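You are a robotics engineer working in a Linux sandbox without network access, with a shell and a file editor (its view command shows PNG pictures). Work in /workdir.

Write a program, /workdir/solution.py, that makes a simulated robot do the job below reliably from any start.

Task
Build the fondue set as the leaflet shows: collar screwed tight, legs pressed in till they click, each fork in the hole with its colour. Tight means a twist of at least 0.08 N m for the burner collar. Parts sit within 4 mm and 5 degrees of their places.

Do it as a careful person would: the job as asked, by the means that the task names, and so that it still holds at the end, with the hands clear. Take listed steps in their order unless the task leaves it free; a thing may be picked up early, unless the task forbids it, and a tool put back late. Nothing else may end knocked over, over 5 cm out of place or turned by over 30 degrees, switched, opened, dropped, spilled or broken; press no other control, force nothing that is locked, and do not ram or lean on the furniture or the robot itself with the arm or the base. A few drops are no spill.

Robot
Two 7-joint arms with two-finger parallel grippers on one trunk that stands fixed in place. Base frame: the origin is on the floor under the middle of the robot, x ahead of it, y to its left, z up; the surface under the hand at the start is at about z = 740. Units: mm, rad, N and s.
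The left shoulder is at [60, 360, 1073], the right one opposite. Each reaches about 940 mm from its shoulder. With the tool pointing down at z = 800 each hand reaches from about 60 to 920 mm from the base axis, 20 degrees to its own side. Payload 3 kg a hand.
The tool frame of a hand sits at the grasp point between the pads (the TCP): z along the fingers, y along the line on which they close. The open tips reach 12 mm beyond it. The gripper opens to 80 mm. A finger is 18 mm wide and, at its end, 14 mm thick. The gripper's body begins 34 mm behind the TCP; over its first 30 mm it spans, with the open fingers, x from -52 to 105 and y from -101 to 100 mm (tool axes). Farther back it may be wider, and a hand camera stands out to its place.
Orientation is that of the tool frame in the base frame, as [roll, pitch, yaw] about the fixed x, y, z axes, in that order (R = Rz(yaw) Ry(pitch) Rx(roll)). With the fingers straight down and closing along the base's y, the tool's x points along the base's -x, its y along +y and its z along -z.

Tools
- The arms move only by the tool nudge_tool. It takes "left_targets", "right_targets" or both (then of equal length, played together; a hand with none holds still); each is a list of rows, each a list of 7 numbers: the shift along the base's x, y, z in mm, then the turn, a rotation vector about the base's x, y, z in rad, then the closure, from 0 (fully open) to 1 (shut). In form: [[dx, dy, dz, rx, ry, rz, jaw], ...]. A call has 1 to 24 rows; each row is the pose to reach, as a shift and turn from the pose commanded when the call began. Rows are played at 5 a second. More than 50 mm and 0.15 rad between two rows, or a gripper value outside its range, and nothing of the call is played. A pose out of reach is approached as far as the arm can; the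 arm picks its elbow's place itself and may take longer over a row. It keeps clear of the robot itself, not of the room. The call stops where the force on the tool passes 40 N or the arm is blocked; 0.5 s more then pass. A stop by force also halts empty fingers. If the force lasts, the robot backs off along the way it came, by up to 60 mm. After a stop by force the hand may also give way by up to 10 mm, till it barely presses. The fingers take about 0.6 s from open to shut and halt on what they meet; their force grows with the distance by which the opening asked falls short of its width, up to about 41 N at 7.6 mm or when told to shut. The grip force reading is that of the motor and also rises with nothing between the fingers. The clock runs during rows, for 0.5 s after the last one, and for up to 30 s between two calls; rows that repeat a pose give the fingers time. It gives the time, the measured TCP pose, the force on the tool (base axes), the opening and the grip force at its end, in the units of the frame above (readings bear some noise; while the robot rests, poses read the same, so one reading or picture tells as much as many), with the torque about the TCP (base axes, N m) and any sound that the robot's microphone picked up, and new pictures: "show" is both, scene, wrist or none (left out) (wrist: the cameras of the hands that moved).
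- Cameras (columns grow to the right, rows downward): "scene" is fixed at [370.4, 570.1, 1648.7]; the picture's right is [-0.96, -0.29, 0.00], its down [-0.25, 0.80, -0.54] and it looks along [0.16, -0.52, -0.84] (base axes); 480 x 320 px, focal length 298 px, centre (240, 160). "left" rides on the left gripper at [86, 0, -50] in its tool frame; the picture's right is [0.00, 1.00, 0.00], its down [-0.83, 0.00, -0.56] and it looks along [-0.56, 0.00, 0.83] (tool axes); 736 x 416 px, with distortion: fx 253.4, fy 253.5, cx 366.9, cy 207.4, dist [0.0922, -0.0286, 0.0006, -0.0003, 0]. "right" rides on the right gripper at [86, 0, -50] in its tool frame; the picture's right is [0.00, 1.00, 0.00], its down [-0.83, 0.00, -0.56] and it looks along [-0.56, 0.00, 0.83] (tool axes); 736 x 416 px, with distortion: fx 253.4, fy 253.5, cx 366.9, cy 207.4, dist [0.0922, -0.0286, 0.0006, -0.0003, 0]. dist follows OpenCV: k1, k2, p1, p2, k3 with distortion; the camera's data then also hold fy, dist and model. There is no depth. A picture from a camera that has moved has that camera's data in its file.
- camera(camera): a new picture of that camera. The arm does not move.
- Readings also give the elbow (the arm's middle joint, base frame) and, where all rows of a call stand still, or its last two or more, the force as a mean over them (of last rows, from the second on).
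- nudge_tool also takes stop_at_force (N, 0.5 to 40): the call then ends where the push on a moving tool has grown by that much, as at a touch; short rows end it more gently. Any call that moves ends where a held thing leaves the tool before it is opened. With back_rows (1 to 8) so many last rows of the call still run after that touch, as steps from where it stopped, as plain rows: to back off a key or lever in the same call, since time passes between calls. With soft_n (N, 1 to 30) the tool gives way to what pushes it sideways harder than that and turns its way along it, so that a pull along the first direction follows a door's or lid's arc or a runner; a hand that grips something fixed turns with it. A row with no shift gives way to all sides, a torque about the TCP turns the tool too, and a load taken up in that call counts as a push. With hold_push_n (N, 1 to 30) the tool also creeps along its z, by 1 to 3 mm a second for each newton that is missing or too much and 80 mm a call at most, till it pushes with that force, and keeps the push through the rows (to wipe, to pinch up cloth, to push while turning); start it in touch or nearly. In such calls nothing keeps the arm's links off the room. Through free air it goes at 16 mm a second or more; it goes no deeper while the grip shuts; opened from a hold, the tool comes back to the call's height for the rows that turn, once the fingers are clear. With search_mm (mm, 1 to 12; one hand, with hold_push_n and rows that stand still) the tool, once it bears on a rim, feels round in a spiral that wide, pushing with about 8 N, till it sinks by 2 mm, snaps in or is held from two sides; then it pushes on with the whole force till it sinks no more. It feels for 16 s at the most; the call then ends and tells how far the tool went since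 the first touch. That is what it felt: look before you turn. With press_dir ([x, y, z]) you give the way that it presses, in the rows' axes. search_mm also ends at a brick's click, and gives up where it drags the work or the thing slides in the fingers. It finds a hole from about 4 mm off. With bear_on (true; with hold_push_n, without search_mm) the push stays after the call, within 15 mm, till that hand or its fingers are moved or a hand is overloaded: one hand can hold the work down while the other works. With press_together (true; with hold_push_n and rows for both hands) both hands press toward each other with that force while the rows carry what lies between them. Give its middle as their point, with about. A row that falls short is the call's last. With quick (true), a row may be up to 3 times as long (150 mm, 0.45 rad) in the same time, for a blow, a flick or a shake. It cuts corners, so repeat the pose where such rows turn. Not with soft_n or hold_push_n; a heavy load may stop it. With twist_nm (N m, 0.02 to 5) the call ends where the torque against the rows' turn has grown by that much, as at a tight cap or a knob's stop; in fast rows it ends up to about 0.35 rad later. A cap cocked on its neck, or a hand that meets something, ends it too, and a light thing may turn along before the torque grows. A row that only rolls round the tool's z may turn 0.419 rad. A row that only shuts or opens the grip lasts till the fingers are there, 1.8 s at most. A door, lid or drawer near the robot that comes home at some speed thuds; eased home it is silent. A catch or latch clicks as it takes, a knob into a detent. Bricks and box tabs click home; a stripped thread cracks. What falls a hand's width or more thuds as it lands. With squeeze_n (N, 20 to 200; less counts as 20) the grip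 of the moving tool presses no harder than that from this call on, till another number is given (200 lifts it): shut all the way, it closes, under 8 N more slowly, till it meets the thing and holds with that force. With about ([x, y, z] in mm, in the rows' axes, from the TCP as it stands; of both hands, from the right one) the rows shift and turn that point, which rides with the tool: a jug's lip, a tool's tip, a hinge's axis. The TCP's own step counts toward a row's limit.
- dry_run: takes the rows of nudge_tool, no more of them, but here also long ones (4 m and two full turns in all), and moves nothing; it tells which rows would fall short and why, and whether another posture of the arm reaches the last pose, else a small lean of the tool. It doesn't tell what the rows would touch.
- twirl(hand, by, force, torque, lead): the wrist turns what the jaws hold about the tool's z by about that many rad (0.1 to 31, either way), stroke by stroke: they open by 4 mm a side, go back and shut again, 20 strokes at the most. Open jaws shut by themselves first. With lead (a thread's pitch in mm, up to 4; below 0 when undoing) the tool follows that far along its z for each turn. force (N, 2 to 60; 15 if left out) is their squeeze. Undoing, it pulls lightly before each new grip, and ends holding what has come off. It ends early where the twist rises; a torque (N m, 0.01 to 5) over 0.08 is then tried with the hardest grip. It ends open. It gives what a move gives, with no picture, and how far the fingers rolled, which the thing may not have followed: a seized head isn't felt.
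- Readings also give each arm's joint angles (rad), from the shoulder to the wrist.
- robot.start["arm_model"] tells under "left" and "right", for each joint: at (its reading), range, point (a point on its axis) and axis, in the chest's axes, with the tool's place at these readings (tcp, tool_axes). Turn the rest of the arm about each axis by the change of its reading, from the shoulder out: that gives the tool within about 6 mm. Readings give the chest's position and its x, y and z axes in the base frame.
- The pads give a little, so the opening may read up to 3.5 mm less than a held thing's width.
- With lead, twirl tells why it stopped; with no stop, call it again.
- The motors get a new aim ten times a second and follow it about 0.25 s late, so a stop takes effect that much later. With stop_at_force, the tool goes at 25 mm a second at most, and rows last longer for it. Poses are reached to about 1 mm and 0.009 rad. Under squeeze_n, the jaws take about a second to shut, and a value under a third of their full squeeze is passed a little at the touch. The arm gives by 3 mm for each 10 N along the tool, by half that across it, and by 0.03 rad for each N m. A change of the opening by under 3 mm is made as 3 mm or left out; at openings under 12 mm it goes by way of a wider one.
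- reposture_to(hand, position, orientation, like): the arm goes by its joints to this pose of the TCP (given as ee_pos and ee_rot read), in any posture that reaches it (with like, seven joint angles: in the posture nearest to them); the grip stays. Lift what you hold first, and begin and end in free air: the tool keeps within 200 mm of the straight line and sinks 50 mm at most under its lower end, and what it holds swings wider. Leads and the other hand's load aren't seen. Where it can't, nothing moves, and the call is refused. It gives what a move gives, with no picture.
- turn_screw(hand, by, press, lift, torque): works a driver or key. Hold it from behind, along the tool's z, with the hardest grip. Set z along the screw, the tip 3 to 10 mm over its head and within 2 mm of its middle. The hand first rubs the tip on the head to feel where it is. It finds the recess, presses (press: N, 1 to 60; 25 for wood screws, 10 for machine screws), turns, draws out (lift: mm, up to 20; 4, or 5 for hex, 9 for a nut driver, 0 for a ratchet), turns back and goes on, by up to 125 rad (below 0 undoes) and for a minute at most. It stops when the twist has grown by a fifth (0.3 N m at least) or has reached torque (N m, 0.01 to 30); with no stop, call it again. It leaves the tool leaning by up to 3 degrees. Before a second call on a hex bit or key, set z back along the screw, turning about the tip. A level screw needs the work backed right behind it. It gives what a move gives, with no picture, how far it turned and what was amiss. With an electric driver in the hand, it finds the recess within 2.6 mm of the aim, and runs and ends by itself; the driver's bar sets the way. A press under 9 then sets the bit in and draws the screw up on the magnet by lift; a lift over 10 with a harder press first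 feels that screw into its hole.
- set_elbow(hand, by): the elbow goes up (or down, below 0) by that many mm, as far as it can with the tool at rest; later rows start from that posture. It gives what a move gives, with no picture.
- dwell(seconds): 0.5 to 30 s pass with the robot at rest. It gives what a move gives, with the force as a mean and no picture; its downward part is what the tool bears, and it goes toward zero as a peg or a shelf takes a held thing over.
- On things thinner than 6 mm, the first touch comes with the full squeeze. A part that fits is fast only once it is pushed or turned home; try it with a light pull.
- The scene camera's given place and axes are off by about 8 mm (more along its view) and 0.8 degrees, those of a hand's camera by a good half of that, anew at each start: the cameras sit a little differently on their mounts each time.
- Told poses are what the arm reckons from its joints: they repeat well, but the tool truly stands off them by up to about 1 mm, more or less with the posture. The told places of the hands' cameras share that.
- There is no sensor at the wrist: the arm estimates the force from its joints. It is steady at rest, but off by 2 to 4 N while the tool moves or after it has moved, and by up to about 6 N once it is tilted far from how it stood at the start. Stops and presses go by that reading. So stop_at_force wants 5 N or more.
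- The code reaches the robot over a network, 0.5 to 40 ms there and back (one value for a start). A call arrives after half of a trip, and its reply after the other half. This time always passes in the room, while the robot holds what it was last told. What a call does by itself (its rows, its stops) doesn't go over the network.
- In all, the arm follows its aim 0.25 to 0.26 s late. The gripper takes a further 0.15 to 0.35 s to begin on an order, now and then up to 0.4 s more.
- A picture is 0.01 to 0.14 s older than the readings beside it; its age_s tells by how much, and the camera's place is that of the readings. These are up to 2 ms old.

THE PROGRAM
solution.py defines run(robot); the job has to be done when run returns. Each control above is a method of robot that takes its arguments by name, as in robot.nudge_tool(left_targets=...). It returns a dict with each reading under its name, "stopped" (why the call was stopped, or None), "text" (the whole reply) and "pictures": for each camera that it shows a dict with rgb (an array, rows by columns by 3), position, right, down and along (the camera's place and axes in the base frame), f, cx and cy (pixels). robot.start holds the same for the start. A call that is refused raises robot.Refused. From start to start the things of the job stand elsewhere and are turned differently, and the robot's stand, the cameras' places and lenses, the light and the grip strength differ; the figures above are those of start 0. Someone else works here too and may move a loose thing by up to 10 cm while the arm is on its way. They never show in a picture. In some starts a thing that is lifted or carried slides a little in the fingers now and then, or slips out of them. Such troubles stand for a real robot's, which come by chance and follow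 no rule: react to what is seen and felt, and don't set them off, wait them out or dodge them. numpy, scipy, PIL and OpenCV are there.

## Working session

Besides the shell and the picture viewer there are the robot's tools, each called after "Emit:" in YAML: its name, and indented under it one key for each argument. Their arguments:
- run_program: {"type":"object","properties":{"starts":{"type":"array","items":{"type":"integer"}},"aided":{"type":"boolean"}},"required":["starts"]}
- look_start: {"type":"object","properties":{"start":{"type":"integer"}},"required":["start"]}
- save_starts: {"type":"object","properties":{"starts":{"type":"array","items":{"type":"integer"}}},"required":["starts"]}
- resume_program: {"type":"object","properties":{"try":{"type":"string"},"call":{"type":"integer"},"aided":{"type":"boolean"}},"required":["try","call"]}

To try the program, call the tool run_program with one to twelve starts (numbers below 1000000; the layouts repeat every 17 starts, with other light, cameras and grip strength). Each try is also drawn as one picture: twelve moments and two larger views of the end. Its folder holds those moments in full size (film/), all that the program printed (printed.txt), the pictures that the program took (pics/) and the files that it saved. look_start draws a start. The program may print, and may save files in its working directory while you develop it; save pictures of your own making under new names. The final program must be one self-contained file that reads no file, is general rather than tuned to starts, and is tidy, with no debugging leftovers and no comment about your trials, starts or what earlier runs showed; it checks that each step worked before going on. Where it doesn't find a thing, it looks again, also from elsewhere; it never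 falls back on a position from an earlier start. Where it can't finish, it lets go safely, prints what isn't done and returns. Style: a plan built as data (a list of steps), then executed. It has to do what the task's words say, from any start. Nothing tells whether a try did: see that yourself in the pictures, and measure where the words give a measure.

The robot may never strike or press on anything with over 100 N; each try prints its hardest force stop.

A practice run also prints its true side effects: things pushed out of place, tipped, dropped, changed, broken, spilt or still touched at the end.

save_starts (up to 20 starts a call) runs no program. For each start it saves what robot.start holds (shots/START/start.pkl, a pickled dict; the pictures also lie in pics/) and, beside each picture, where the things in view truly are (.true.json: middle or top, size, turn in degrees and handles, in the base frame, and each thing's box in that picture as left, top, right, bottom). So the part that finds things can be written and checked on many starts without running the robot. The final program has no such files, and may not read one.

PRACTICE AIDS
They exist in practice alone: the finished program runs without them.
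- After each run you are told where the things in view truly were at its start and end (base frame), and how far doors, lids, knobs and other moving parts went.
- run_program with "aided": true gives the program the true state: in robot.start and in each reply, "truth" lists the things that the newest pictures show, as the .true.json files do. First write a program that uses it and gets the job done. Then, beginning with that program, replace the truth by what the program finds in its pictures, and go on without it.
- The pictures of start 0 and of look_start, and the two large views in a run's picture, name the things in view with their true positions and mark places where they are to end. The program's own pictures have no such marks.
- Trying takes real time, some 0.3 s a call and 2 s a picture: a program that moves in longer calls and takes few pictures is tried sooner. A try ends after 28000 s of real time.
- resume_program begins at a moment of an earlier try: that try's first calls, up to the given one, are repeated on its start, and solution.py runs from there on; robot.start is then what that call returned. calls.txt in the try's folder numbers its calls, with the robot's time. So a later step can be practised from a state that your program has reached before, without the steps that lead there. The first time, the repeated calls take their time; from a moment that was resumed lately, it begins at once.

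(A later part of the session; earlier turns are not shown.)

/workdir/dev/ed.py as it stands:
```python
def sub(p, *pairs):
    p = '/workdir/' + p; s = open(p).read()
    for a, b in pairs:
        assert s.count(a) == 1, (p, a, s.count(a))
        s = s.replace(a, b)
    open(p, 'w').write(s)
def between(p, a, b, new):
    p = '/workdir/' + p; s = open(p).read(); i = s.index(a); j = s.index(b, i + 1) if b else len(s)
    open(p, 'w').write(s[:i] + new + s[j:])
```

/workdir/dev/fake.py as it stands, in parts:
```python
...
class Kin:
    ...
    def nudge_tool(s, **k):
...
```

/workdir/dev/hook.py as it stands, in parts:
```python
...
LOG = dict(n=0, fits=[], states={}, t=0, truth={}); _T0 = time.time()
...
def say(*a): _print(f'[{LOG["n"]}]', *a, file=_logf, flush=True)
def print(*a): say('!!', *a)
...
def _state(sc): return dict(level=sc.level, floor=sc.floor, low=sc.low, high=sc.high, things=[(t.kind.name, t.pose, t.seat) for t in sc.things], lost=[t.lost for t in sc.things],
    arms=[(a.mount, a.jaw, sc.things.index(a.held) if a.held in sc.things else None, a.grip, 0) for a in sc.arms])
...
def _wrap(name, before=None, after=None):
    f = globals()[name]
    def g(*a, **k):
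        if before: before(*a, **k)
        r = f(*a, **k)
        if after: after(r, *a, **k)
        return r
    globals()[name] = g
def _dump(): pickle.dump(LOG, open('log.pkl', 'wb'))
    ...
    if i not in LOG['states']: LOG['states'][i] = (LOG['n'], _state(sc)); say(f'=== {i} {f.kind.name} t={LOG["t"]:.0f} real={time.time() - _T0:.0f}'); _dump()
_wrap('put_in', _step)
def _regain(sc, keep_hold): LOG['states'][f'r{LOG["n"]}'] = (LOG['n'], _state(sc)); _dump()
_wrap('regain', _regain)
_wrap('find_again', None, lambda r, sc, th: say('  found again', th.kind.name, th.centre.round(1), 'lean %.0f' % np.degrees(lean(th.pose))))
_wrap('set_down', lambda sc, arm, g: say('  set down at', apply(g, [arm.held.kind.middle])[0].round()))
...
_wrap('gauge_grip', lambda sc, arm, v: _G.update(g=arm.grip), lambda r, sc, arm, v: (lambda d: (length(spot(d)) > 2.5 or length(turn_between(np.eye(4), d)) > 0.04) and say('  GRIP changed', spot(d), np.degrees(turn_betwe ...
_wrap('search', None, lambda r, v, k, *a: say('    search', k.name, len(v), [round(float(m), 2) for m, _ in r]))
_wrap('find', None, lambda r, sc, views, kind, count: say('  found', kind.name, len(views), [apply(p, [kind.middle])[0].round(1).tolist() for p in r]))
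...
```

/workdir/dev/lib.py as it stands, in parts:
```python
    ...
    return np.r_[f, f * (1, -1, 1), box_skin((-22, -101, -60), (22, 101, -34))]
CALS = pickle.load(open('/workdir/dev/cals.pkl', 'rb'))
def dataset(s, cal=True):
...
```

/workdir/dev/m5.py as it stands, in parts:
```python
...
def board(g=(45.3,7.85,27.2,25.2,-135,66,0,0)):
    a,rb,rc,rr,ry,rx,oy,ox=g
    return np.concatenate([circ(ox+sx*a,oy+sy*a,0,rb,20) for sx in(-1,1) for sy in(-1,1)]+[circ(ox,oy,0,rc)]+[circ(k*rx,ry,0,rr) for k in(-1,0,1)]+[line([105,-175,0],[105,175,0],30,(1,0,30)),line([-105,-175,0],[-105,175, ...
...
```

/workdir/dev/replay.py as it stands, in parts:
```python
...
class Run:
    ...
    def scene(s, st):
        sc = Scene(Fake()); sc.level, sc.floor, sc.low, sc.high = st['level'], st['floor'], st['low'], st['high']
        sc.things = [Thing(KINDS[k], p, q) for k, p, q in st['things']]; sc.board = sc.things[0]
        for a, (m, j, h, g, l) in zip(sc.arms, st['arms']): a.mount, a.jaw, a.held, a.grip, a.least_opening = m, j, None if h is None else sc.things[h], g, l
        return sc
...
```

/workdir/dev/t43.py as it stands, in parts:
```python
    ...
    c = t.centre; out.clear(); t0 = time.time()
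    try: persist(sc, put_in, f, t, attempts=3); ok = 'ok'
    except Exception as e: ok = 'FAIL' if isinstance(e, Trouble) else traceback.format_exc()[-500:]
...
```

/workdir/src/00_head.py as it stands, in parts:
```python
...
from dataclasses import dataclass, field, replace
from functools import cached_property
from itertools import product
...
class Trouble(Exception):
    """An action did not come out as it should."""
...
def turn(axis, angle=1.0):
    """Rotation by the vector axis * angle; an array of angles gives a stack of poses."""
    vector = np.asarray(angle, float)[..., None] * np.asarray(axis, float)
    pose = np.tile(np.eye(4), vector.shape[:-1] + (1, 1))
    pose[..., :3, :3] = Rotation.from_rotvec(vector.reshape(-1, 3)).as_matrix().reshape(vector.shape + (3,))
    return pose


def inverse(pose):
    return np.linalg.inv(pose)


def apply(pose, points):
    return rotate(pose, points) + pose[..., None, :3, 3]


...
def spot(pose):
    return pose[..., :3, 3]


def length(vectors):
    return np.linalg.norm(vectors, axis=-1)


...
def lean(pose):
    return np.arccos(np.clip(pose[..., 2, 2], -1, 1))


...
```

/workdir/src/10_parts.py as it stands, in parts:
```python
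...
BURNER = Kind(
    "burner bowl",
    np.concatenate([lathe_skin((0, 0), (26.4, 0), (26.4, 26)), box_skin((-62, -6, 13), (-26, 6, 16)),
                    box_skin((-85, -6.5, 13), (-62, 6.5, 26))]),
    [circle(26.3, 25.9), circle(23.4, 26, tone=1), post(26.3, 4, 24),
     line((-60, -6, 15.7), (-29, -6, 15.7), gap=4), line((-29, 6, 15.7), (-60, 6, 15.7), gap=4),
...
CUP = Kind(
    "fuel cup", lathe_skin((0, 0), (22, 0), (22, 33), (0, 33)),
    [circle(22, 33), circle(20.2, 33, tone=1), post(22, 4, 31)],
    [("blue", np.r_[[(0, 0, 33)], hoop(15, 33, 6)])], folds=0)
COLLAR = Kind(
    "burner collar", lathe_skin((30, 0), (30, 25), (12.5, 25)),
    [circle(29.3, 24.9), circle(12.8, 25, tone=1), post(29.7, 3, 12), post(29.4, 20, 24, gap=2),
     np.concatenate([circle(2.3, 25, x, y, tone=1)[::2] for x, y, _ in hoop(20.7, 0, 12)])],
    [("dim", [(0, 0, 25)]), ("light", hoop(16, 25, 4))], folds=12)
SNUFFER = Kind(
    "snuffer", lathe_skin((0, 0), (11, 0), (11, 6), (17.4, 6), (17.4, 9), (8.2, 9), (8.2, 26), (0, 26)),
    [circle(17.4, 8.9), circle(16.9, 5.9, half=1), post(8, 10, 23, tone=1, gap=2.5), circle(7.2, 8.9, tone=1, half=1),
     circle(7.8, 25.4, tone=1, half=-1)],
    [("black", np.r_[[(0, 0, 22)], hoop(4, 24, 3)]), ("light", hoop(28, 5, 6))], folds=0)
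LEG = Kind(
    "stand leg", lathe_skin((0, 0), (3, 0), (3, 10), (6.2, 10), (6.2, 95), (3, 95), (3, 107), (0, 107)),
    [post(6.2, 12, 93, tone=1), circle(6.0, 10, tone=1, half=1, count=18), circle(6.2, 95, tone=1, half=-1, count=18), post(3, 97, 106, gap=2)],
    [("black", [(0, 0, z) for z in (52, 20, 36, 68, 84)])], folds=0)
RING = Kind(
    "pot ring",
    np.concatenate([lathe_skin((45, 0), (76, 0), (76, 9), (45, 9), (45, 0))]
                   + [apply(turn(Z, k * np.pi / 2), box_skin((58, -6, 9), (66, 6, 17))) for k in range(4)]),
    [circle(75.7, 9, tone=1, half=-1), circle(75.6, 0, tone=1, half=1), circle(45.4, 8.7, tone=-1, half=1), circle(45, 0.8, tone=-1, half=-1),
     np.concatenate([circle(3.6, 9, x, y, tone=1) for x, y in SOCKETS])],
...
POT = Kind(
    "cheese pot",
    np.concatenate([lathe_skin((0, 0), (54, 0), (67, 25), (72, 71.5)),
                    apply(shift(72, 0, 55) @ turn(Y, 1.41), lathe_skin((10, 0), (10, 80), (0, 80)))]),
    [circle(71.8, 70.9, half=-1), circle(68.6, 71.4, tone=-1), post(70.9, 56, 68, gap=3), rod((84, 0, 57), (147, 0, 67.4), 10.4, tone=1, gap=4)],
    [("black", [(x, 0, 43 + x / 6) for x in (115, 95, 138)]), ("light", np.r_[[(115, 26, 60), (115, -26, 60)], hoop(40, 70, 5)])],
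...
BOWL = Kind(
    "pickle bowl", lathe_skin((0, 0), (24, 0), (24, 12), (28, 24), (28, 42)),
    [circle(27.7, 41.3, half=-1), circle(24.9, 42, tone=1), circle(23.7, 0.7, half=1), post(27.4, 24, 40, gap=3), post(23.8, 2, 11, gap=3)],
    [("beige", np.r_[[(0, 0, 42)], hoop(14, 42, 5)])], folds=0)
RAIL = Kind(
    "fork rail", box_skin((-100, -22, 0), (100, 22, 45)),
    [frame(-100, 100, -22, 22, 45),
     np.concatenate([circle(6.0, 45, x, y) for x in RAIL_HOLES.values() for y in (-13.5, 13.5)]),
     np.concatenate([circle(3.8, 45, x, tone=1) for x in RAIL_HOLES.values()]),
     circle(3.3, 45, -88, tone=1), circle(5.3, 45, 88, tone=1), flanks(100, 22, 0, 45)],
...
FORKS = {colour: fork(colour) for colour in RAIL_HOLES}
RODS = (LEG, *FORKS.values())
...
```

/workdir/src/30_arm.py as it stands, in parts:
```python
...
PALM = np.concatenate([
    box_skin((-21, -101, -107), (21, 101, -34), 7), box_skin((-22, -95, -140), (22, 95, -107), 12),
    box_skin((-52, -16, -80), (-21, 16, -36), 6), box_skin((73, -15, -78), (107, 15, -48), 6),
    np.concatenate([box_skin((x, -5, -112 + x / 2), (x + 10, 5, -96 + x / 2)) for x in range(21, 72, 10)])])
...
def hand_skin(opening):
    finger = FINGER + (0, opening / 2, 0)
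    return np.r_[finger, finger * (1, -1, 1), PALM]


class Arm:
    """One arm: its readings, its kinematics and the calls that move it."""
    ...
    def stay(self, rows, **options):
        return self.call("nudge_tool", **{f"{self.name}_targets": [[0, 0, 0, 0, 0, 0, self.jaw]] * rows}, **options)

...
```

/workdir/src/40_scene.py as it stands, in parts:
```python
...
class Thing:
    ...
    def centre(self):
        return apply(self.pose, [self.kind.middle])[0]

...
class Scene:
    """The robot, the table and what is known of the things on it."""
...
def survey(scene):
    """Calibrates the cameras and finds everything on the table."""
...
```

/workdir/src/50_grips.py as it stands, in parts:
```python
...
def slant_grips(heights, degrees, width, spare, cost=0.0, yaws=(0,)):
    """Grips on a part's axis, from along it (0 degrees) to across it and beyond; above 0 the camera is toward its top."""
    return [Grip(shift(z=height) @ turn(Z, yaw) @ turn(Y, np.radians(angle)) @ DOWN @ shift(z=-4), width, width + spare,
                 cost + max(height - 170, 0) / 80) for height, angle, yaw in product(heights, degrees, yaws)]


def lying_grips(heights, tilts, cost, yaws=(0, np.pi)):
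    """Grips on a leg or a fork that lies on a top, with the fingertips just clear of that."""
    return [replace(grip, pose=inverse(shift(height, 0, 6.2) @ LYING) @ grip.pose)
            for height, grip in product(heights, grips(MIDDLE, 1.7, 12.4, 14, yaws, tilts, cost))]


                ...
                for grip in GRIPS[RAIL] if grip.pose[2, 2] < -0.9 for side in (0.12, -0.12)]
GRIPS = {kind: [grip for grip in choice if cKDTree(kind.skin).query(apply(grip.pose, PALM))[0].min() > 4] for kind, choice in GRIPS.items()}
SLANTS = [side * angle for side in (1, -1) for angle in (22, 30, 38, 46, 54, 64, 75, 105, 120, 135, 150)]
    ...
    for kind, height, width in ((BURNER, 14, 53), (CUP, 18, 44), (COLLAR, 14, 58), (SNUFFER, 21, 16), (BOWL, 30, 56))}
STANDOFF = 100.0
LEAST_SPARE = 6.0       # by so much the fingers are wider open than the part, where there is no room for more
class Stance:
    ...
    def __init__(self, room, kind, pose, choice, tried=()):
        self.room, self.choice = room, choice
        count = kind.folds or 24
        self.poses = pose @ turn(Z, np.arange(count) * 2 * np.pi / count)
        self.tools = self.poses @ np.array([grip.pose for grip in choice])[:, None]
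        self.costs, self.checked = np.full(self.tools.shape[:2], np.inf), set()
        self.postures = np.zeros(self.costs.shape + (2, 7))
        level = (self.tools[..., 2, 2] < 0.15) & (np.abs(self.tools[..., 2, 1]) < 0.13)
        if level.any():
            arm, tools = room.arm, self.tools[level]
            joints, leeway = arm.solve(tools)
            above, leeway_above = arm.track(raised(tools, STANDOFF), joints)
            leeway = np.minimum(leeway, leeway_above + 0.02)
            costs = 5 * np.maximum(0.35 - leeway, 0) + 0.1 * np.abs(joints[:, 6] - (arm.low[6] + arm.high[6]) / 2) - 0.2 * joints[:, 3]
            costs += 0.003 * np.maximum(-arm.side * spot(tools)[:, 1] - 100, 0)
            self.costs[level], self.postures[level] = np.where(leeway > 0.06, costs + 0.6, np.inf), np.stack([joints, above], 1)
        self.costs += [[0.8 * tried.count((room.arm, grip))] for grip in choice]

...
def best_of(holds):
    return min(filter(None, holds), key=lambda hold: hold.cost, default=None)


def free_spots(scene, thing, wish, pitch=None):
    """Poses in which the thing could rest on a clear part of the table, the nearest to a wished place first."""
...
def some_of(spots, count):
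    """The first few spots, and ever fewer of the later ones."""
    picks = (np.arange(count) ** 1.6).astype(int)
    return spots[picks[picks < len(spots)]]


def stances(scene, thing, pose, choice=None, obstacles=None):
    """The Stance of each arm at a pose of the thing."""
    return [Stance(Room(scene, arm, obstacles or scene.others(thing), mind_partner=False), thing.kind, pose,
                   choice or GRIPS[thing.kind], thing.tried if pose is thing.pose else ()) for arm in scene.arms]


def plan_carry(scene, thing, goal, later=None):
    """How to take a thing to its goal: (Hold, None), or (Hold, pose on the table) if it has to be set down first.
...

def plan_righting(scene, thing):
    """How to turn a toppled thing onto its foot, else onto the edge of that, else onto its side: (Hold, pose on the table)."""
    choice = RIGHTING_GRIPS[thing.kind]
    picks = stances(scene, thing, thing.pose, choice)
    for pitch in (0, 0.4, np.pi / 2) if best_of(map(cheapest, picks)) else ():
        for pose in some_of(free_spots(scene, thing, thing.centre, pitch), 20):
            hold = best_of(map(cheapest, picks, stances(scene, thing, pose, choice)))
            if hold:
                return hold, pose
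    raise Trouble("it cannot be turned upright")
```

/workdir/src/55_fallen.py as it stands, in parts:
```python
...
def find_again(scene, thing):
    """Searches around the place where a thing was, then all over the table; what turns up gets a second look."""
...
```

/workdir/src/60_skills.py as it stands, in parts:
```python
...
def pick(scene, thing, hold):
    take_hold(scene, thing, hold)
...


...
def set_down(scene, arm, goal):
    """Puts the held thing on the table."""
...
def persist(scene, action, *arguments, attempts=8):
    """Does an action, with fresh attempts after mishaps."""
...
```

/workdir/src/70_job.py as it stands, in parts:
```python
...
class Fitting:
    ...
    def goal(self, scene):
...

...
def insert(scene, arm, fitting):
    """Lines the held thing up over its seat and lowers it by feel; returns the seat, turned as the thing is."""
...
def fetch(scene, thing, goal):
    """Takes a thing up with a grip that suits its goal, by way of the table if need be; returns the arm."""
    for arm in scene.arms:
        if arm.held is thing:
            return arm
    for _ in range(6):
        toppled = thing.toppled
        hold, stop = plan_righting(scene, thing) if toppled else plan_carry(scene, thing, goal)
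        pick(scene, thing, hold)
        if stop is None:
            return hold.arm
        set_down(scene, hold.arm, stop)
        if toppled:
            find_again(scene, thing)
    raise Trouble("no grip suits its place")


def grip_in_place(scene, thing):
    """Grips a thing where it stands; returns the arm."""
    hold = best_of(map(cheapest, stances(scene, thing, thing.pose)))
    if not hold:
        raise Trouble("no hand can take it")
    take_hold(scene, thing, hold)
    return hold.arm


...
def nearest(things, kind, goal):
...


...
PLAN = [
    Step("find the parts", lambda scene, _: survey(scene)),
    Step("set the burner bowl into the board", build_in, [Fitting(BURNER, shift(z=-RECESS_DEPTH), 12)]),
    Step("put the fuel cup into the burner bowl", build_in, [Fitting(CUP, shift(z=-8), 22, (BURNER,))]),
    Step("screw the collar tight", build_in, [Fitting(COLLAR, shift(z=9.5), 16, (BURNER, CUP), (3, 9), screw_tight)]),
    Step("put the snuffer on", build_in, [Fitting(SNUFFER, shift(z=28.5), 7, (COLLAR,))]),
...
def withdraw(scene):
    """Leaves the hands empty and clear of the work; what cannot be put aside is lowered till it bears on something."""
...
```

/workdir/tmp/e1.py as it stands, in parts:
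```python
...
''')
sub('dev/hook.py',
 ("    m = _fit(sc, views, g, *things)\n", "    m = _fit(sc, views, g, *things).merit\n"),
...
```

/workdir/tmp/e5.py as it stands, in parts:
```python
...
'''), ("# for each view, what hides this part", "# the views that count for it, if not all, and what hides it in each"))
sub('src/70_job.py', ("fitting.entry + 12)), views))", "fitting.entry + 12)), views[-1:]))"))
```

```bash
cd /workdir; python3 - <<'E'
import sys; sys.path.insert(0,'/workdir/dev')
from ed import *
between('src/50_grips.py','GRIPS = {kind: [grip for grip in choice if','STANDOFF = ','''# Grips that only serve to get a fallen part onto a clear spot, or back onto its foot.
SLANTS = [side * angle for side in (1, -1) for angle in (22, 30, 38, 46, 54, 64, 76, 90, 105, 120, 135, 150, 165, 180)]
RESCUE_GRIPS = {
    **GRIPS,
    BURNER: slant_grips((14,), SLANTS, 53, 14, 0, np.arange(24) * np.pi / 12),
    CUP: slant_grips((18,), SLANTS, 44, 14),
    COLLAR: slant_grips((14,), SLANTS, 58, 14, 0, (0, np.pi / 12)),
    SNUFFER: slant_grips((21,), SLANTS, 16, 14) + slant_grips((8,), SLANTS, 34, 14, 1),
    BOWL: slant_grips((30,), SLANTS, 56, 14),
    LEG: lying_grips((20, 35, 52, 70, 86), np.linspace(-1, 1, 9), 0),
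    **dict.fromkeys(FORKS.values(), lying_grips((130, 145, 160, 175, 190, 206), np.linspace(-1, 1, 9), 0)),
}


def clear_of_itself(choices):
    """Leaves out the grips in which the hand would meet the part anywhere but between the fingers."""
    def fits(tree, grip):
        return tree.query(apply(grip.pose, PALM))[0].min() > 4 and tree.query(apply(grip.pose, hand_skin(grip.opening)))[0].min() > 1

    return {kind: list(filter(partial(fits, cKDTree(kind.skin)), choice)) for kind, choice in choices.items()}


GRIPS, RESCUE_GRIPS = clear_of_itself(GRIPS), clear_of_itself(RESCUE_GRIPS)
''')
sub('src/00_head.py',("import cached_property","import cached_property, partial"))
sub('src/50_grips.py',("""        count = kind.folds or 24
""","""        count = kind.folds or 24
        if not kind.folds and lean(pose) > 0.2:
            pose = pose @ turn(Z, np.arctan2(pose[2, 1], pose[2, 0]))
"""))
between('src/50_grips.py','def plan_righting',None,'''def plan_rescue(scene, thing):
    """How to get a fallen thing onto a clear spot: (Hold, pose there).

    A toppled one goes onto its foot, else onto the edge of that, from where it rights itself, else onto its side.
    """
    choice = RESCUE_GRIPS[thing.kind]
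    picks = stances(scene, thing, thing.pose, choice)
    if not best_of(map(cheapest, picks)):
        raise Trouble("no hand can take it")
    for pitch in (0, 0.4, np.pi / 2, np.pi) if thing.toppled else (None,):
        for pose in some_of(free_spots(scene, thing, (thing.centre + (scene.low[0] + 180, 0, 0)) / 2, pitch), 20):
            hold = best_of(map(cheapest, picks, stances(scene, thing, pose, choice)))
            if hold:
                return hold, pose
    raise Trouble("there is no way to carry it")
''')
between('src/70_job.py',"    for _ in range(6):\n        toppled",'def grip_in_place','''    for _ in range(6):
        hold = None
        with suppress(Trouble):
            hold, stop = (None, None) if thing.toppled else plan_carry(scene, thing, goal)
        fallen = hold is None
        if fallen:
            hold, stop = plan_rescue(scene, thing)
        pick(scene, thing, hold)
        if stop is None:
            return hold.arm
        set_down(scene, hold.arm, stop)
        if fallen:
            find_again(scene, thing)
    raise Trouble("no grip suits its place")


''')
E
cd dev; python3 - <<'E'
from lib import *
import subprocess
src=open('../tmp/src_025pre/50_grips.py').read()
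old={}; exec(''.join(open(f).read() for f in sorted(glob.glob('../tmp/src_025pre/*.py'))),old)
print({k.name:len(v) for k,v in old['GRIPS'].items()}); print({k.name:len(v) for k,v in GRIPS.items()}); print({k.name:len(v) for k,v in RESCUE_GRIPS.items()})
E
sed -i 's/attempts=3/attempts=2/' t43.py
(OMP_NUM_THREADS=1 timeout 560 python3 t43.py 1 "[(12,90),(12,180),(2,90),(3,118)]" 5 > ../tmp/o1 2>&1 & OMP_NUM_THREADS=1 timeout 560 python3 t43.py 2 "[(4,90),(7,90),(17,90),(15,90)]" 5 > ../tmp/o2 2>&1; wait); cat ../tmp/o1 ../tmp/o2 | sed -E 's/(\[!![^]]*\]) \1/\1/'
```

```text
{'burner bowl': 18, 'fuel cup': 3, 'burner collar': 3, 'snuffer': 3, 'stand leg': 12, 'pot ring': 12, 'cheese pot': 54, 'pickle bowl': 13, 'fork rail': 176, 'red fork': 31, 'yellow fork': 31, 'green fork': 31, 'blue fork': 31, 'white fork': 31, 'purple fork': 31}
{'burner bowl': 18, 'fuel cup': 3, 'burner collar': 3, 'snuffer': 3, 'stand leg': 12, 'pot ring': 12, 'cheese pot': 54, 'pickle bowl': 13, 'fork rail': 176, 'red fork': 31, 'yellow fork': 31, 'green fork': 31, 'blue fork': 31, 'white fork': 31, 'purple fork': 31}
{'burner bowl': 436, 'fuel cup': 28, 'burner collar': 56, 'snuffer': 54, 'stand leg': 76, 'pot ring': 12, 'cheese pot': 54, 'pickle bowl': 20, 'fork rail': 176, 'red fork': 70, 'yellow fork': 70, 'green fork': 70, 'blue fork': 70, 'white fork': 70, 'purple fork': 70}
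12 90 L8 [ 794. -130.  768.] [131.  20.] FAIL [!! no hand can take it] 0s
12 90 L8 [ 756. -122.  793.] [93. 28.] FAIL [!! no hand can take it] 1s
12 90 L9 [538. -59. 794.] [ -6. -69.] FAIL [!! no hand can take it] 1s
12 90 L13 [ 598. -159.  793.] [-76. -70.] FAIL [!! no hand can take it] 1s
12 90 L9 [788. 164. 768.] [244. 154.] ok bowL1.2 > bowL1.2 > bowL0.9 25s
12 180 L10 [701. 152. 761.] [147. 102.] FAIL bowL2.7 > bowL4.7 > bowL4.7 > bowL4.7 > bowL4.7 > bowL4.7 > [!! no grip suits its place] bowL4.7 > bowL4.7 > bowL4.7 > bowL4.7 > b 172s
12 180 L8 [ 835. -209.  761.] [172. -59.] FAIL [!! no hand can take it] 1s
12 180 L0 [828.   4. 761.] [162.  31.] FAIL [!! no hand can take it] 1s
12 180 L12 [ 530. -118.  787.] [ -91. -104.] FAIL bowR0.7 > bowR0.4 > bowR0.4 > bowR0.4 > bowR0.4 > bowR0.4 > [!! no grip suits its place] bowR0.4 > bowR0.4 > bowR0.4 > bowR0.4 > b 192s
12 180 L5 [792. 320. 761.] [130. 315.] FAIL bowL0.7 > bowL0.7 > bowL0.7 > bowL0.7 > bowL0.7 > bowL0.7 > [!! no grip suits its place] bowL0.7 > bowL0.7 > bowL0.7 > bowL0.7 > b 122s
2 90 L15 [ 590. -193.  795.] [-72. -57.] ok colR0.4 > colR0.4 2s
2 90 L2 [556. -33. 795.] [-105.  -41.] ok colR0.7 > colR0.4 2s
2 90 L8 [ 582. -249.  795.] [-81. -99.] ok colR0.5 > colR0.4 2s
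2 90 L12 [525. -74. 795.] [-96. -59.] ok colL0.5 > colR0.4 3s
2 90 L3 [ 606. -237.  795.] [-57. -37.] ok colR0.8 > colR0.5 12s
4 90 L14 [508. -76. 746.] [-123.  -19.] FAIL [!! no hand can take it] 4s
4 90 L4 [644. -45. 772.] [-12.  64.] ok legL0.8 > legL2.8 6s
4 90 L0 [568.  54. 771.] [-97.  86.] ok legL2.6 3s
4 90 L3 [ 525. -199.  746.] [-138.    1.] ok legR0.6 > legR3.0 [!! it needs a better grip] legR0.3 8s
4 90 L8 [686. -82. 772.] [23. 68.] ok legR0.8 > legL3.0 7s
7 90 L11 [567.  13. 772.] [-93. 107.] ok legR2.5 4s
7 90 L3 [ 510. -171.  746.] [-153.   29.] ok legR3.9 > legR2.3 7s
7 90 L8 [600.  73. 746.] [-63. 223.] ok legR2.7 5s
7 90 L1 [496. -41. 772.] [-64. -50.] ok legR3.8 > legR2.3 9s
7 90 L7 [537.  82. 746.] [-133.   70.] ok legR2.9 5s
17 90 L9 [525. 230. 746.] [-19. 220.] ok greL2.0(47,206) > greL1.7(74,200)  9s
17 90 L15 [617.  54. 746.] [-40. 189.] FAIL [!! no hand can take it] 5s
17 90 L2 [647. 256. 747.] [-14. 248.] FAIL [!! no hand can take it] 4s
17 90 L4 [617. 144. 746.] [-39. 253.] ok greL1.9(74,200)  8s
17 90 L1 [563. 217. 746.] [  3. 208.] FAIL [!! no hand can take it] 6s
15 90 L2 [692. 254. 746.] [ 31. 246.] FAIL [!! no hand can take it] 6s
15 90 L3 [689.   3. 746.] [ 26. 203.] FAIL [!! no hand can take it] 6s
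15 90 L11 [712. 107. 747.] [ 52. 201.] FAIL [!! no hand can take it] 3s
15 90 L12 [592. 203. 747.] [-34. 219.] ok whiL1.6(74,200)  4s
15 90 L6 [690.  50. 772.] [ 33. 112.] FAIL [!! no hand can take it] 7s
```

```bash
cd /workdir; python3 - <<'E'
import sys; sys.path.insert(0,'/workdir/dev')
from ed import *
sub('src/50_grips.py',("BOWL: slant_grips((30,), SLANTS, 56, 14),","BOWL: slant_grips((30, 21), SLANTS, 56, 14),"),
 ("for pitch in (0, 0.4, np.pi / 2, np.pi) if thing.toppled else (None,):","for pitch in (0, 0.4, np.pi / 2) + (np.pi,) * (not thing.shifted) if thing.toppled else (None,):"))
sub('src/50_grips.py',(" + (np.pi,) * (not thing.shifted) if"," if"))
sub('dev/hook.py',("""_wrap('find_again', None, lambda r, sc, th: say('  found again', th.kind.name, th.centre.round(1), 'lean %.0f' % np.degrees(lean(th.pose))))""",
"""def _tr(th, p=None):
    p = th.centre if p is None else p; c = [(n, t) for k, v in LOG['truth'].items() if all(w in k for w in th.kind.name.split()) for n, t in v[-12:] if n > LOG['n'] - 3]
    return min(((round(float(length(p - t['centre'])), 1), t['centre'], t['tilt']) for n, t in c), default=None)
_wrap('find_again', None, lambda r, sc, th: say('  found again', th.kind.name, th.centre.round(1), 'lean %.0f' % np.degrees(lean(th.pose)), 'board', apply(inverse(sc.board.pose), [th.centre])[0].round(), _tr(th)))
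def _sf(r, sc, th, views, point, reach):
    LOG.setdefault('searches', []).append(dict(n=LOG['n'], state=_state(sc), thing=sc.things.index(th), places=list(th.places), views=[v.info for v in views], point=point, reach=reach, result=r)); _dump()
    m = None if r[1] is None else apply(r[1], [th.kind.middle])[0]
    say('    fallen', th.kind.name, len(views), reach, '%.2f' % r[0], *(() if m is None else (m.round(), int(np.degrees(lean(r[1]))), _tr(th, m))))
_wrap('search_fallen', None, _sf)"""),
("_wrap('search', None, lambda r, v, k, *a: say(","_wrap('search', None, lambda r, v, k, *a: LOG['states'] or say("),
("_wrap('put_in', _step)","_wrap('put_in', _step)\n_wrap('plan_rescue', lambda sc, th: say('  rescue', th.kind.name))"))
E
cat > dev/drops.py <<'E'
import random
_rng = random.Random(); DROP = dict(rows=None, arm=None)
CHANCE = {'burner bowl': .5, 'fuel cup': .5, 'burner collar': .5, 'snuffer': .5, 'stand leg': .5, 'pot ring': .4, 'cheese pot': .3, 'fork rail': .4, 'pickle bowl': .7}
_done = set()
def _arm_drop(r, sc, th, h):
    DROP.update(rows=None)
    if th not in _done and DROP.get('on'):
        _done.add(th)
        if _rng.random() < CHANCE.get(th.kind.name, .8): DROP.update(rows=_rng.randint(4, 26), arm=h.arm)
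_wrap('pick', None, _arm_drop)
_wrap('line_up', lambda *a: DROP.update(rows=None))
_call = Arm.call
def _c(arm, control, **k):
    key = arm.name + '_targets'
    if DROP['rows'] is not None and arm is DROP['arm'] and arm.held and key in k and len(k) == 1:
        rows = k[key]
        if DROP['rows'] < len(rows):
            n, DROP['rows'] = DROP['rows'], None; jaw = max(0, 1 - (arm.opening + 10) / 80)
            rows = (rows + [rows[-1]] * 3)[:min(n + 3, 24)]; rows = rows[:n] + [r[:6] + [jaw] for r in rows[n:]]
            th = arm.held; arm.readings.update(arm.robot.nudge_tool(**{key: rows})); arm.readings.update(arm.robot.nudge_tool(**{key: [[0] * 6 + [jaw]] * 3}))
            say('DROP', th.kind.name, 'at', spot(arm.pose).round())
            r = arm.stay(5); return dict(r, stopped='injected')
        DROP['rows'] -= len(rows)
    return _call(arm, control, **k)
Arm.call = _c
def dev_run(robot):
    sc = Scene(robot); survey(sc); failed = set()
    NEED = {CUP: BURNER, COLLAR: CUP, SNUFFER: COLLAR, RING: LEG, POT: RING, **dict.fromkeys(FORKS.values(), RAIL)}
    for step in PLAN[1:-1]:
        DROP['on'] = step.action is build_in
        if step.action is not build_in: step.action(sc, step.fittings); continue
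        for f in step.fittings:
            if NEED.get(f.kind) in failed: failed.add(f.kind); continue
            th = nearest([t for t in sc.things if not getattr(t, 'dead', 0)], f.kind, f.goal(sc))
            try: persist(sc, put_in, f, th, attempts=5); say('RESULT ok', f.kind.name)
            except Trouble as e:
                say('RESULT FAILED', f.kind.name, e); failed.add(f.kind); th.dead = True
                for t in sc.things: t.lost = False
                withdraw(sc)
    withdraw(sc)
E
cd dev; (OMP_NUM_THREADS=1 timeout 400 python3 t43.py 1 "[(12,180),(3,118)]" 4 > ../tmp/o1 2>&1 & OMP_NUM_THREADS=1 timeout 400 python3 fake.py 3 7 > ../tmp/o2 2>&1; wait); cat ../tmp/o1 ../tmp/o2 | sed -E 's/(\[!![^]]*\]) \1/\1/' | cut -c1-400; ./build.sh dev/hook.py dev/drops.py
```

```text
12 180 L8 [ 756. -122.  787.] [93. 28.] FAIL [!! no hand can take it] 8s
12 180 L8 [798. -42. 761.] [135. 108.] FAIL [!! no hand can take it] 5s
12 180 L15 [ 579. -195.  787.] [-83. -60.] FAIL bowR0.5 > bowR0.4 > bowR0.4 > bowR0.4 > bowR0.4 > bowR0.4 > [!! no grip suits its place] bowR0.4 > bowR0.4 > bowR0.4 > bowR0.4 > b 225s
12 180 L0 [734.  53. 787.] [68. 82.] FAIL bowL1.3 > [!! the left arm finds no way] [!! it cannot be put there as it lies in the fingers] 19s
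3 118 L13 [ 626. -166.  779.] [-49. -78.] ok snuR0.5 > snuR0.7 > snuR0.5 > snuR0.4 82s
3: snuR0.5 bowR1.0 > bowR1.1 > R0.4 R0.4 R0.4 R0.3 rinR0.4 potR0.9 {360,90} bowR0.9 bowR1.1 bowR1.2 raiL4.2 purL2.8(74,200) > purL1.7(74,200) {360,76} whiL4.0(74,150) > whiL1.7(74,200) {280,61} bluL2.7(74,200) {280,61} greL5.2(74,150) > greL1.6(74,200) {360,59} yelL0.5(74,153) {360,59} redL0.6(74,153) {360,74} {260,90} {260,90} {260,88} {260,90} | 1002s sim 68s
7: snuL0.5 bowR1.7 > L0.4 L0.5 L0.3 L0.4 rinR0.4 potR0.9 {280,88} bowR0.9 bowR1.3 bowL1.2 raiL4.1 purL2.7(74,200) > purL1.5(74,200) {360,77} whiL2.9(74,200) {360,88} bluL2.9(74,200) {360,88} greL1.4(74,204) {360,73} yelL0.9(74,153) {360,62} redL0.8(74,153) {360,77} {260,90} {260,90} {260,88} {260,90} | 938s sim 66s
2188 solution.py
```

```bash
cd /workdir; python3 - <<'E'
import sys; sys.path.insert(0,'/workdir/dev')
from ed import *
between('src/50_grips.py','    for pitch in (0, 0.4, np.pi / 2) if',None,'''    wish = (thing.centre + (scene.low[0] + 180, 0, 0)) / 2
    upright = stances(scene, thing, free_spots(scene, thing, wish)[0], choice)
    for pitch in (0, 0.4, np.pi / 2) if thing.toppled else (None,):
        for pose in some_of(free_spots(scene, thing, wish, pitch), 20 if pitch else 8):
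            stops = stances(scene, thing, pose, choice)
            hold = best_of(map(cheapest, picks, stops))
            if hold and (lean(pose) < 1 or kind in RODS or best_of(map(cheapest, stops, upright))):
                return hold, pose
    raise Trouble("there is no way to carry it")
'''.replace('or kind in RODS','or not thing.toppled'))
E
cd dev; (OMP_NUM_THREADS=1 timeout 500 python3 t43.py 1 "[(12,180)]" 6 > ../tmp/o1 2>&1 & OMP_NUM_THREADS=1 timeout 500 python3 t43.py 5 "[(2,180),(0,180),(0,90)]" 2 > ../tmp/o2 2>&1; wait); cat ../tmp/o1 ../tmp/o2 | sed -E 's/(\[!![^]]*\]) \1/\1/' | cut -c1-200; ./build.sh dev/hook.py dev/drops.py
```

```text
12 180 L8 [ 756. -122.  787.] [93. 28.] FAIL [!! no hand can take it] 8s
12 180 L8 [798. -42. 761.] [135. 108.] FAIL [!! no hand can take it] 5s
12 180 L15 [ 579. -195.  787.] [-83. -60.] ok bowR1.6 > bowR0.6 > bowR0.4 27s
12 180 L0 [734.  53. 787.] [68. 82.] FAIL [!! there is no way to carry it] 47s
12 180 L13 [804. -75. 761.] [133.   4.] FAIL [!! no hand can take it] 6s
12 180 L6 [830.  92. 761.] [175. 147.] FAIL [!! there is no way to carry it] 21s
2 180 L11 [ 664. -165.  778.] [  4. -71.] ok colR5.3 > colR0.4 > colR0.4 12s
2 180 L13 [ 479. -150.  753.] [-195.  -53.] FAIL [!! there is no way to carry it] 27s
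0 180 L2 [ 563. -255.  753.] [ -98. -263.] ok bowR1.1 > bowR4.3 > bowR0.6 10s
0 180 L14 [ 595. -116.  779.] [-35. -56.] ok bowR2.3 > bowR0.6 > bowR0.5 11s
0 90 L14 [ 632. -149.  820.] [  3. -87.] ok bowR0.8 > bowR0.5 3s
0 90 L1 [ 544. -156.  797.] [ -16. -165.] FAIL [!! there is no way to carry it] 18s
2191 solution.py
```

Emit:
run_program:
  starts: [30,31,32,33]
  aided: true

```text
start 30: the program ran to its end; ended at 3030 s after 1374 calls; force stops 2, the hardest at 41 N; side effects: none; picture: runs/025_start30/film.png
truly, at the start (base frame, mm): fondue board middle [671.0, -86.0, 761.0], turned -87.0 degrees; burner bowl middle [554.0, -329.0, 753.0], turned 86.0 degrees; fuel cup middle [496.0, -458.0, 756.0], turned -108.0 degrees; snuffer middle [458.0, -283.0, 753.0], turned 27.0 degrees; pot ring middle [658.0, -540.0, 748.0], turned -166.0 degrees; cheese pot middle [890.0, -494.0, 778.0], turned 9.0 degrees; fork rail middle [875.0, 285.0, 762.0], turned 131.0 degrees; red dipping fork middle [538.0, 267.0, 760.0], turned -85.0 degrees; yellow dipping fork middle [528.0, 369.0, 760.0], turned -85.0 degrees; green dipping fork middle [545.0, 200.0, 760.0], turned -85.0 degrees; blue dipping fork middle [532.0, 335.0, 760.0], turned -85.0 degrees; white dipping fork middle [541.0, 233.0, 760.0], turned -85.0 degrees; purple dipping fork middle [535.0, 301.0, 760.0], turned -85.0 degrees; pickle bowl middle [880.0, 56.0, 761.0], turned 176.0 degrees; pickle bowl middle [852.0, -49.0, 761.0], turned -17.0 degrees; pickle bowl middle [856.0, -164.0, 761.0], turned 43.0 degrees
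truly, at the end (base frame, mm): fondue board middle [671.0, -86.0, 761.0], turned -87.0 degrees; burner bowl middle [641.0, -89.0, 767.0], turned -87.0 degrees; snuffer middle [670.0, -87.0, 807.0], turned 29.0 degrees; pot ring middle [658.0, -540.0, 748.0], turned -166.0 degrees; cheese pot middle [890.0, -494.0, 778.0], turned 9.0 degrees; fork rail middle [663.0, 59.0, 788.0], turned -87.0 degrees; red dipping fork middle [598.0, 61.0, 873.0], turned 26.0 degrees; yellow dipping fork middle [624.0, 64.0, 873.0], turned -112.0 degrees; green dipping fork middle [650.0, 64.0, 873.0], turned -154.0 degrees; blue dipping fork middle [683.0, 68.0, 873.0], turned -154.0 degrees; white dipping fork middle [709.0, 67.0, 873.0], turned 115.0 degrees; purple dipping fork middle [730.0, 70.0, 873.0], turned 176.0 degrees; pickle bowl middle [611.0, -224.0, 775.0], turned 118.0 degrees; pickle bowl middle [678.0, -220.0, 775.0], turned -44.0 degrees; pickle bowl middle [744.0, -218.0, 775.0], turned 63.0 degrees; burner collar middle [670.0, -87.0, 787.0], turned 122.0 degrees

start 31: the program ran to its end; ended at 3419 s after 1511 calls; force stops 0; side effects: w leg0 on the floor; picture: runs/025_start31/film.png
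truly, at the start (base frame, mm): fondue board middle [632.0, -62.0, 761.0], turned -92.0 degrees; burner bowl middle [440.0, -342.0, 753.0], turned 34.0 degrees; fuel cup middle [447.0, -226.0, 756.0], turned 147.0 degrees; snuffer middle [450.0, -44.0, 753.0], turned 64.0 degrees; pot ring middle [472.0, -516.0, 748.0], turned 164.0 degrees; cheese pot middle [667.0, -441.0, 778.0], turned -172.0 degrees; fork rail middle [533.0, 487.0, 762.0], turned 103.0 degrees; red dipping fork middle [553.0, 287.0, 760.0], turned -107.0 degrees; yellow dipping fork middle [581.0, 385.0, 760.0], turned -107.0 degrees; green dipping fork middle [534.0, 222.0, 760.0], turned -107.0 degrees; blue dipping fork middle [572.0, 352.0, 760.0], turned -107.0 degrees; white dipping fork middle [543.0, 254.0, 760.0], turned -107.0 degrees; purple dipping fork middle [562.0, 319.0, 760.0], turned -107.0 degrees; pickle bowl middle [797.0, 81.0, 761.0], turned 16.0 degrees; pickle bowl middle [780.0, 231.0, 761.0], turned 127.0 degrees; pickle bowl middle [810.0, -58.0, 761.0], turned -155.0 degrees
truly, at the end (base frame, mm): fondue board middle [632.0, -62.0, 761.0], turned -92.0 degrees; burner bowl middle [604.0, -61.0, 767.0], turned -92.0 degrees; snuffer middle [628.0, -55.0, 810.0], turned 37.0 degrees; pot ring middle [472.0, -516.0, 748.0], turned 164.0 degrees; cheese pot middle [667.0, -441.0, 778.0], turned -172.0 degrees; fork rail middle [637.0, 84.0, 788.0], turned -92.0 degrees; red dipping fork middle [571.0, 91.0, 873.0], turned -100.0 degrees; yellow dipping fork middle [599.0, 90.0, 873.0], turned 176.0 degrees; green dipping fork middle [632.0, 90.0, 873.0], turned 113.0 degrees; blue dipping fork middle [655.0, 88.0, 873.0], turned -158.0 degrees; white dipping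 fork middle [674.0, 88.0, 873.0], turned 126.0 degrees; purple dipping fork middle [698.0, 88.0, 873.0], turned 125.0 degrees; pickle bowl middle [693.0, -199.0, 775.0], turned -91.0 degrees; pickle bowl middle [560.0, -194.0, 775.0], turned 61.0 degrees; pickle bowl middle [627.0, -196.0, 775.0], turned -168.0 degrees; burner collar middle [633.0, -62.0, 787.0], turned 117.0 degrees

start 32: the program ran to its end; ended at 2363 s after 1052 calls; force stops 0; side effects: none; picture: runs/025_start32/film.png
truly, at the start (base frame, mm): fondue board middle [661.0, -134.0, 761.0], turned -89.0 degrees; burner bowl middle [606.0, -390.0, 753.0], turned -65.0 degrees; fuel cup middle [455.0, -383.0, 756.0], turned -31.0 degrees; snuffer middle [502.0, -138.0, 753.0], turned -112.0 degrees; pot ring middle [625.0, -583.0, 748.0], turned 89.0 degrees; cheese pot middle [852.0, -504.0, 778.0], turned -73.0 degrees; fork rail middle [816.0, 255.0, 762.0], turned 115.0 degrees; red dipping fork middle [546.0, 225.0, 760.0], turned -89.0 degrees; yellow dipping fork middle [543.0, 327.0, 760.0], turned -89.0 degrees; green dipping fork middle [548.0, 157.0, 760.0], turned -89.0 degrees; blue dipping fork middle [544.0, 293.0, 760.0], turned -89.0 degrees; white dipping fork middle [547.0, 191.0, 760.0], turned -89.0 degrees; purple dipping fork middle [545.0, 259.0, 760.0], turned -89.0 degrees; pickle bowl middle [844.0, 62.0, 761.0], turned -157.0 degrees; pickle bowl middle [826.0, -109.0, 761.0], turned -88.0 degrees; pickle bowl middle [850.0, -190.0, 761.0], turned 75.0 degrees
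truly, at the end (base frame, mm): fondue board middle [660.0, -133.0, 761.0], turned -89.0 degrees; burner bowl middle [631.0, -134.0, 767.0], turned -87.0 degrees; snuffer middle [654.0, -125.0, 810.0], turned 39.0 degrees; pot ring middle [625.0, -583.0, 748.0], turned 89.0 degrees; cheese pot middle [852.0, -504.0, 778.0], turned -73.0 degrees; fork rail middle [658.0, 12.0, 788.0], turned -89.0 degrees; red dipping fork middle [539.0, 159.0, 751.0], turned 22.0 degrees; yellow dipping fork middle [619.0, 16.0, 873.0], turned -177.0 degrees; green dipping fork middle [645.0, 16.0, 873.0], turned 114.0 degrees; blue dipping fork middle [678.0, 18.0, 873.0], turned 164.0 degrees; white dipping fork middle [698.0, 19.0, 873.0], turned -66.0 degrees; purple dipping fork middle [718.0, 18.0, 873.0], turned 128.0 degrees; pickle bowl middle [598.0, -269.0, 775.0], turned 129.0 degrees; pickle bowl middle [730.0, -268.0, 775.0], turned -87.0 degrees; pickle bowl middle [662.0, -269.0, 775.0], turned 61.0 degrees; burner collar middle [660.0, -133.0, 787.0], turned 94.0 degrees

start 33: the program ran to its end; ended at 3612 s after 1513 calls; force stops 0; side effects: none; picture: runs/025_start33/film.png
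truly, at the start (base frame, mm): fondue board middle [641.0, -102.0, 761.0], turned -90.0 degrees; burner bowl middle [517.0, -335.0, 753.0], turned -92.0 degrees; fuel cup middle [661.0, -485.0, 756.0], turned 76.0 degrees; snuffer middle [490.0, -219.0, 753.0], turned 19.0 degrees; pot ring middle [508.0, -474.0, 748.0], turned 86.0 degrees; cheese pot middle [905.0, -448.0, 778.0], turned 61.0 degrees; fork rail middle [831.0, 307.0, 762.0], turned -164.0 degrees; red dipping fork middle [586.0, 254.0, 760.0], turned -97.0 degrees; yellow dipping fork middle [599.0, 355.0, 760.0], turned -97.0 degrees; green dipping fork middle [578.0, 186.0, 760.0], turned -97.0 degrees; blue dipping fork middle [595.0, 321.0, 760.0], turned -97.0 degrees; white dipping fork middle [582.0, 220.0, 760.0], turned -97.0 degrees; purple dipping fork middle [590.0, 287.0, 760.0], turned -97.0 degrees; pickle bowl middle [818.0, -48.0, 761.0], turned -65.0 degrees; pickle bowl middle [832.0, 116.0, 761.0], turned -69.0 degrees; pickle bowl middle [844.0, -262.0, 761.0], turned -51.0 degrees
truly, at the end (base frame, mm): fondue board middle [641.0, -102.0, 761.0], turned -90.0 degrees; burner bowl middle [611.0, -103.0, 767.0], turned -89.0 degrees; snuffer middle [640.0, -102.0, 807.0], turned 34.0 degrees; pot ring middle [508.0, -474.0, 748.0], turned 86.0 degrees; cheese pot middle [905.0, -448.0, 778.0], turned 61.0 degrees; fork rail middle [640.0, 43.0, 788.0], turned -90.0 degrees; red dipping fork middle [583.0, 50.0, 873.0], turned 70.0 degrees; yellow dipping fork middle [602.0, 50.0, 873.0], turned 113.0 degrees; green dipping fork middle [625.0, 47.0, 873.0], turned 128.0 degrees; blue dipping fork middle [651.0, 50.0, 873.0], turned 127.0 degrees; white dipping fork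 middle [680.0, 48.0, 873.0], turned 69.0 degrees; purple dipping fork middle [699.0, 50.0, 873.0], turned 80.0 degrees; pickle bowl middle [641.0, -237.0, 775.0], turned -81.0 degrees; pickle bowl middle [575.0, -236.0, 775.0], turned -94.0 degrees; pickle bowl middle [707.0, -236.0, 775.0], turned -43.0 degrees; burner collar middle [640.0, -102.0, 787.0], turned 97.0 degrees
```

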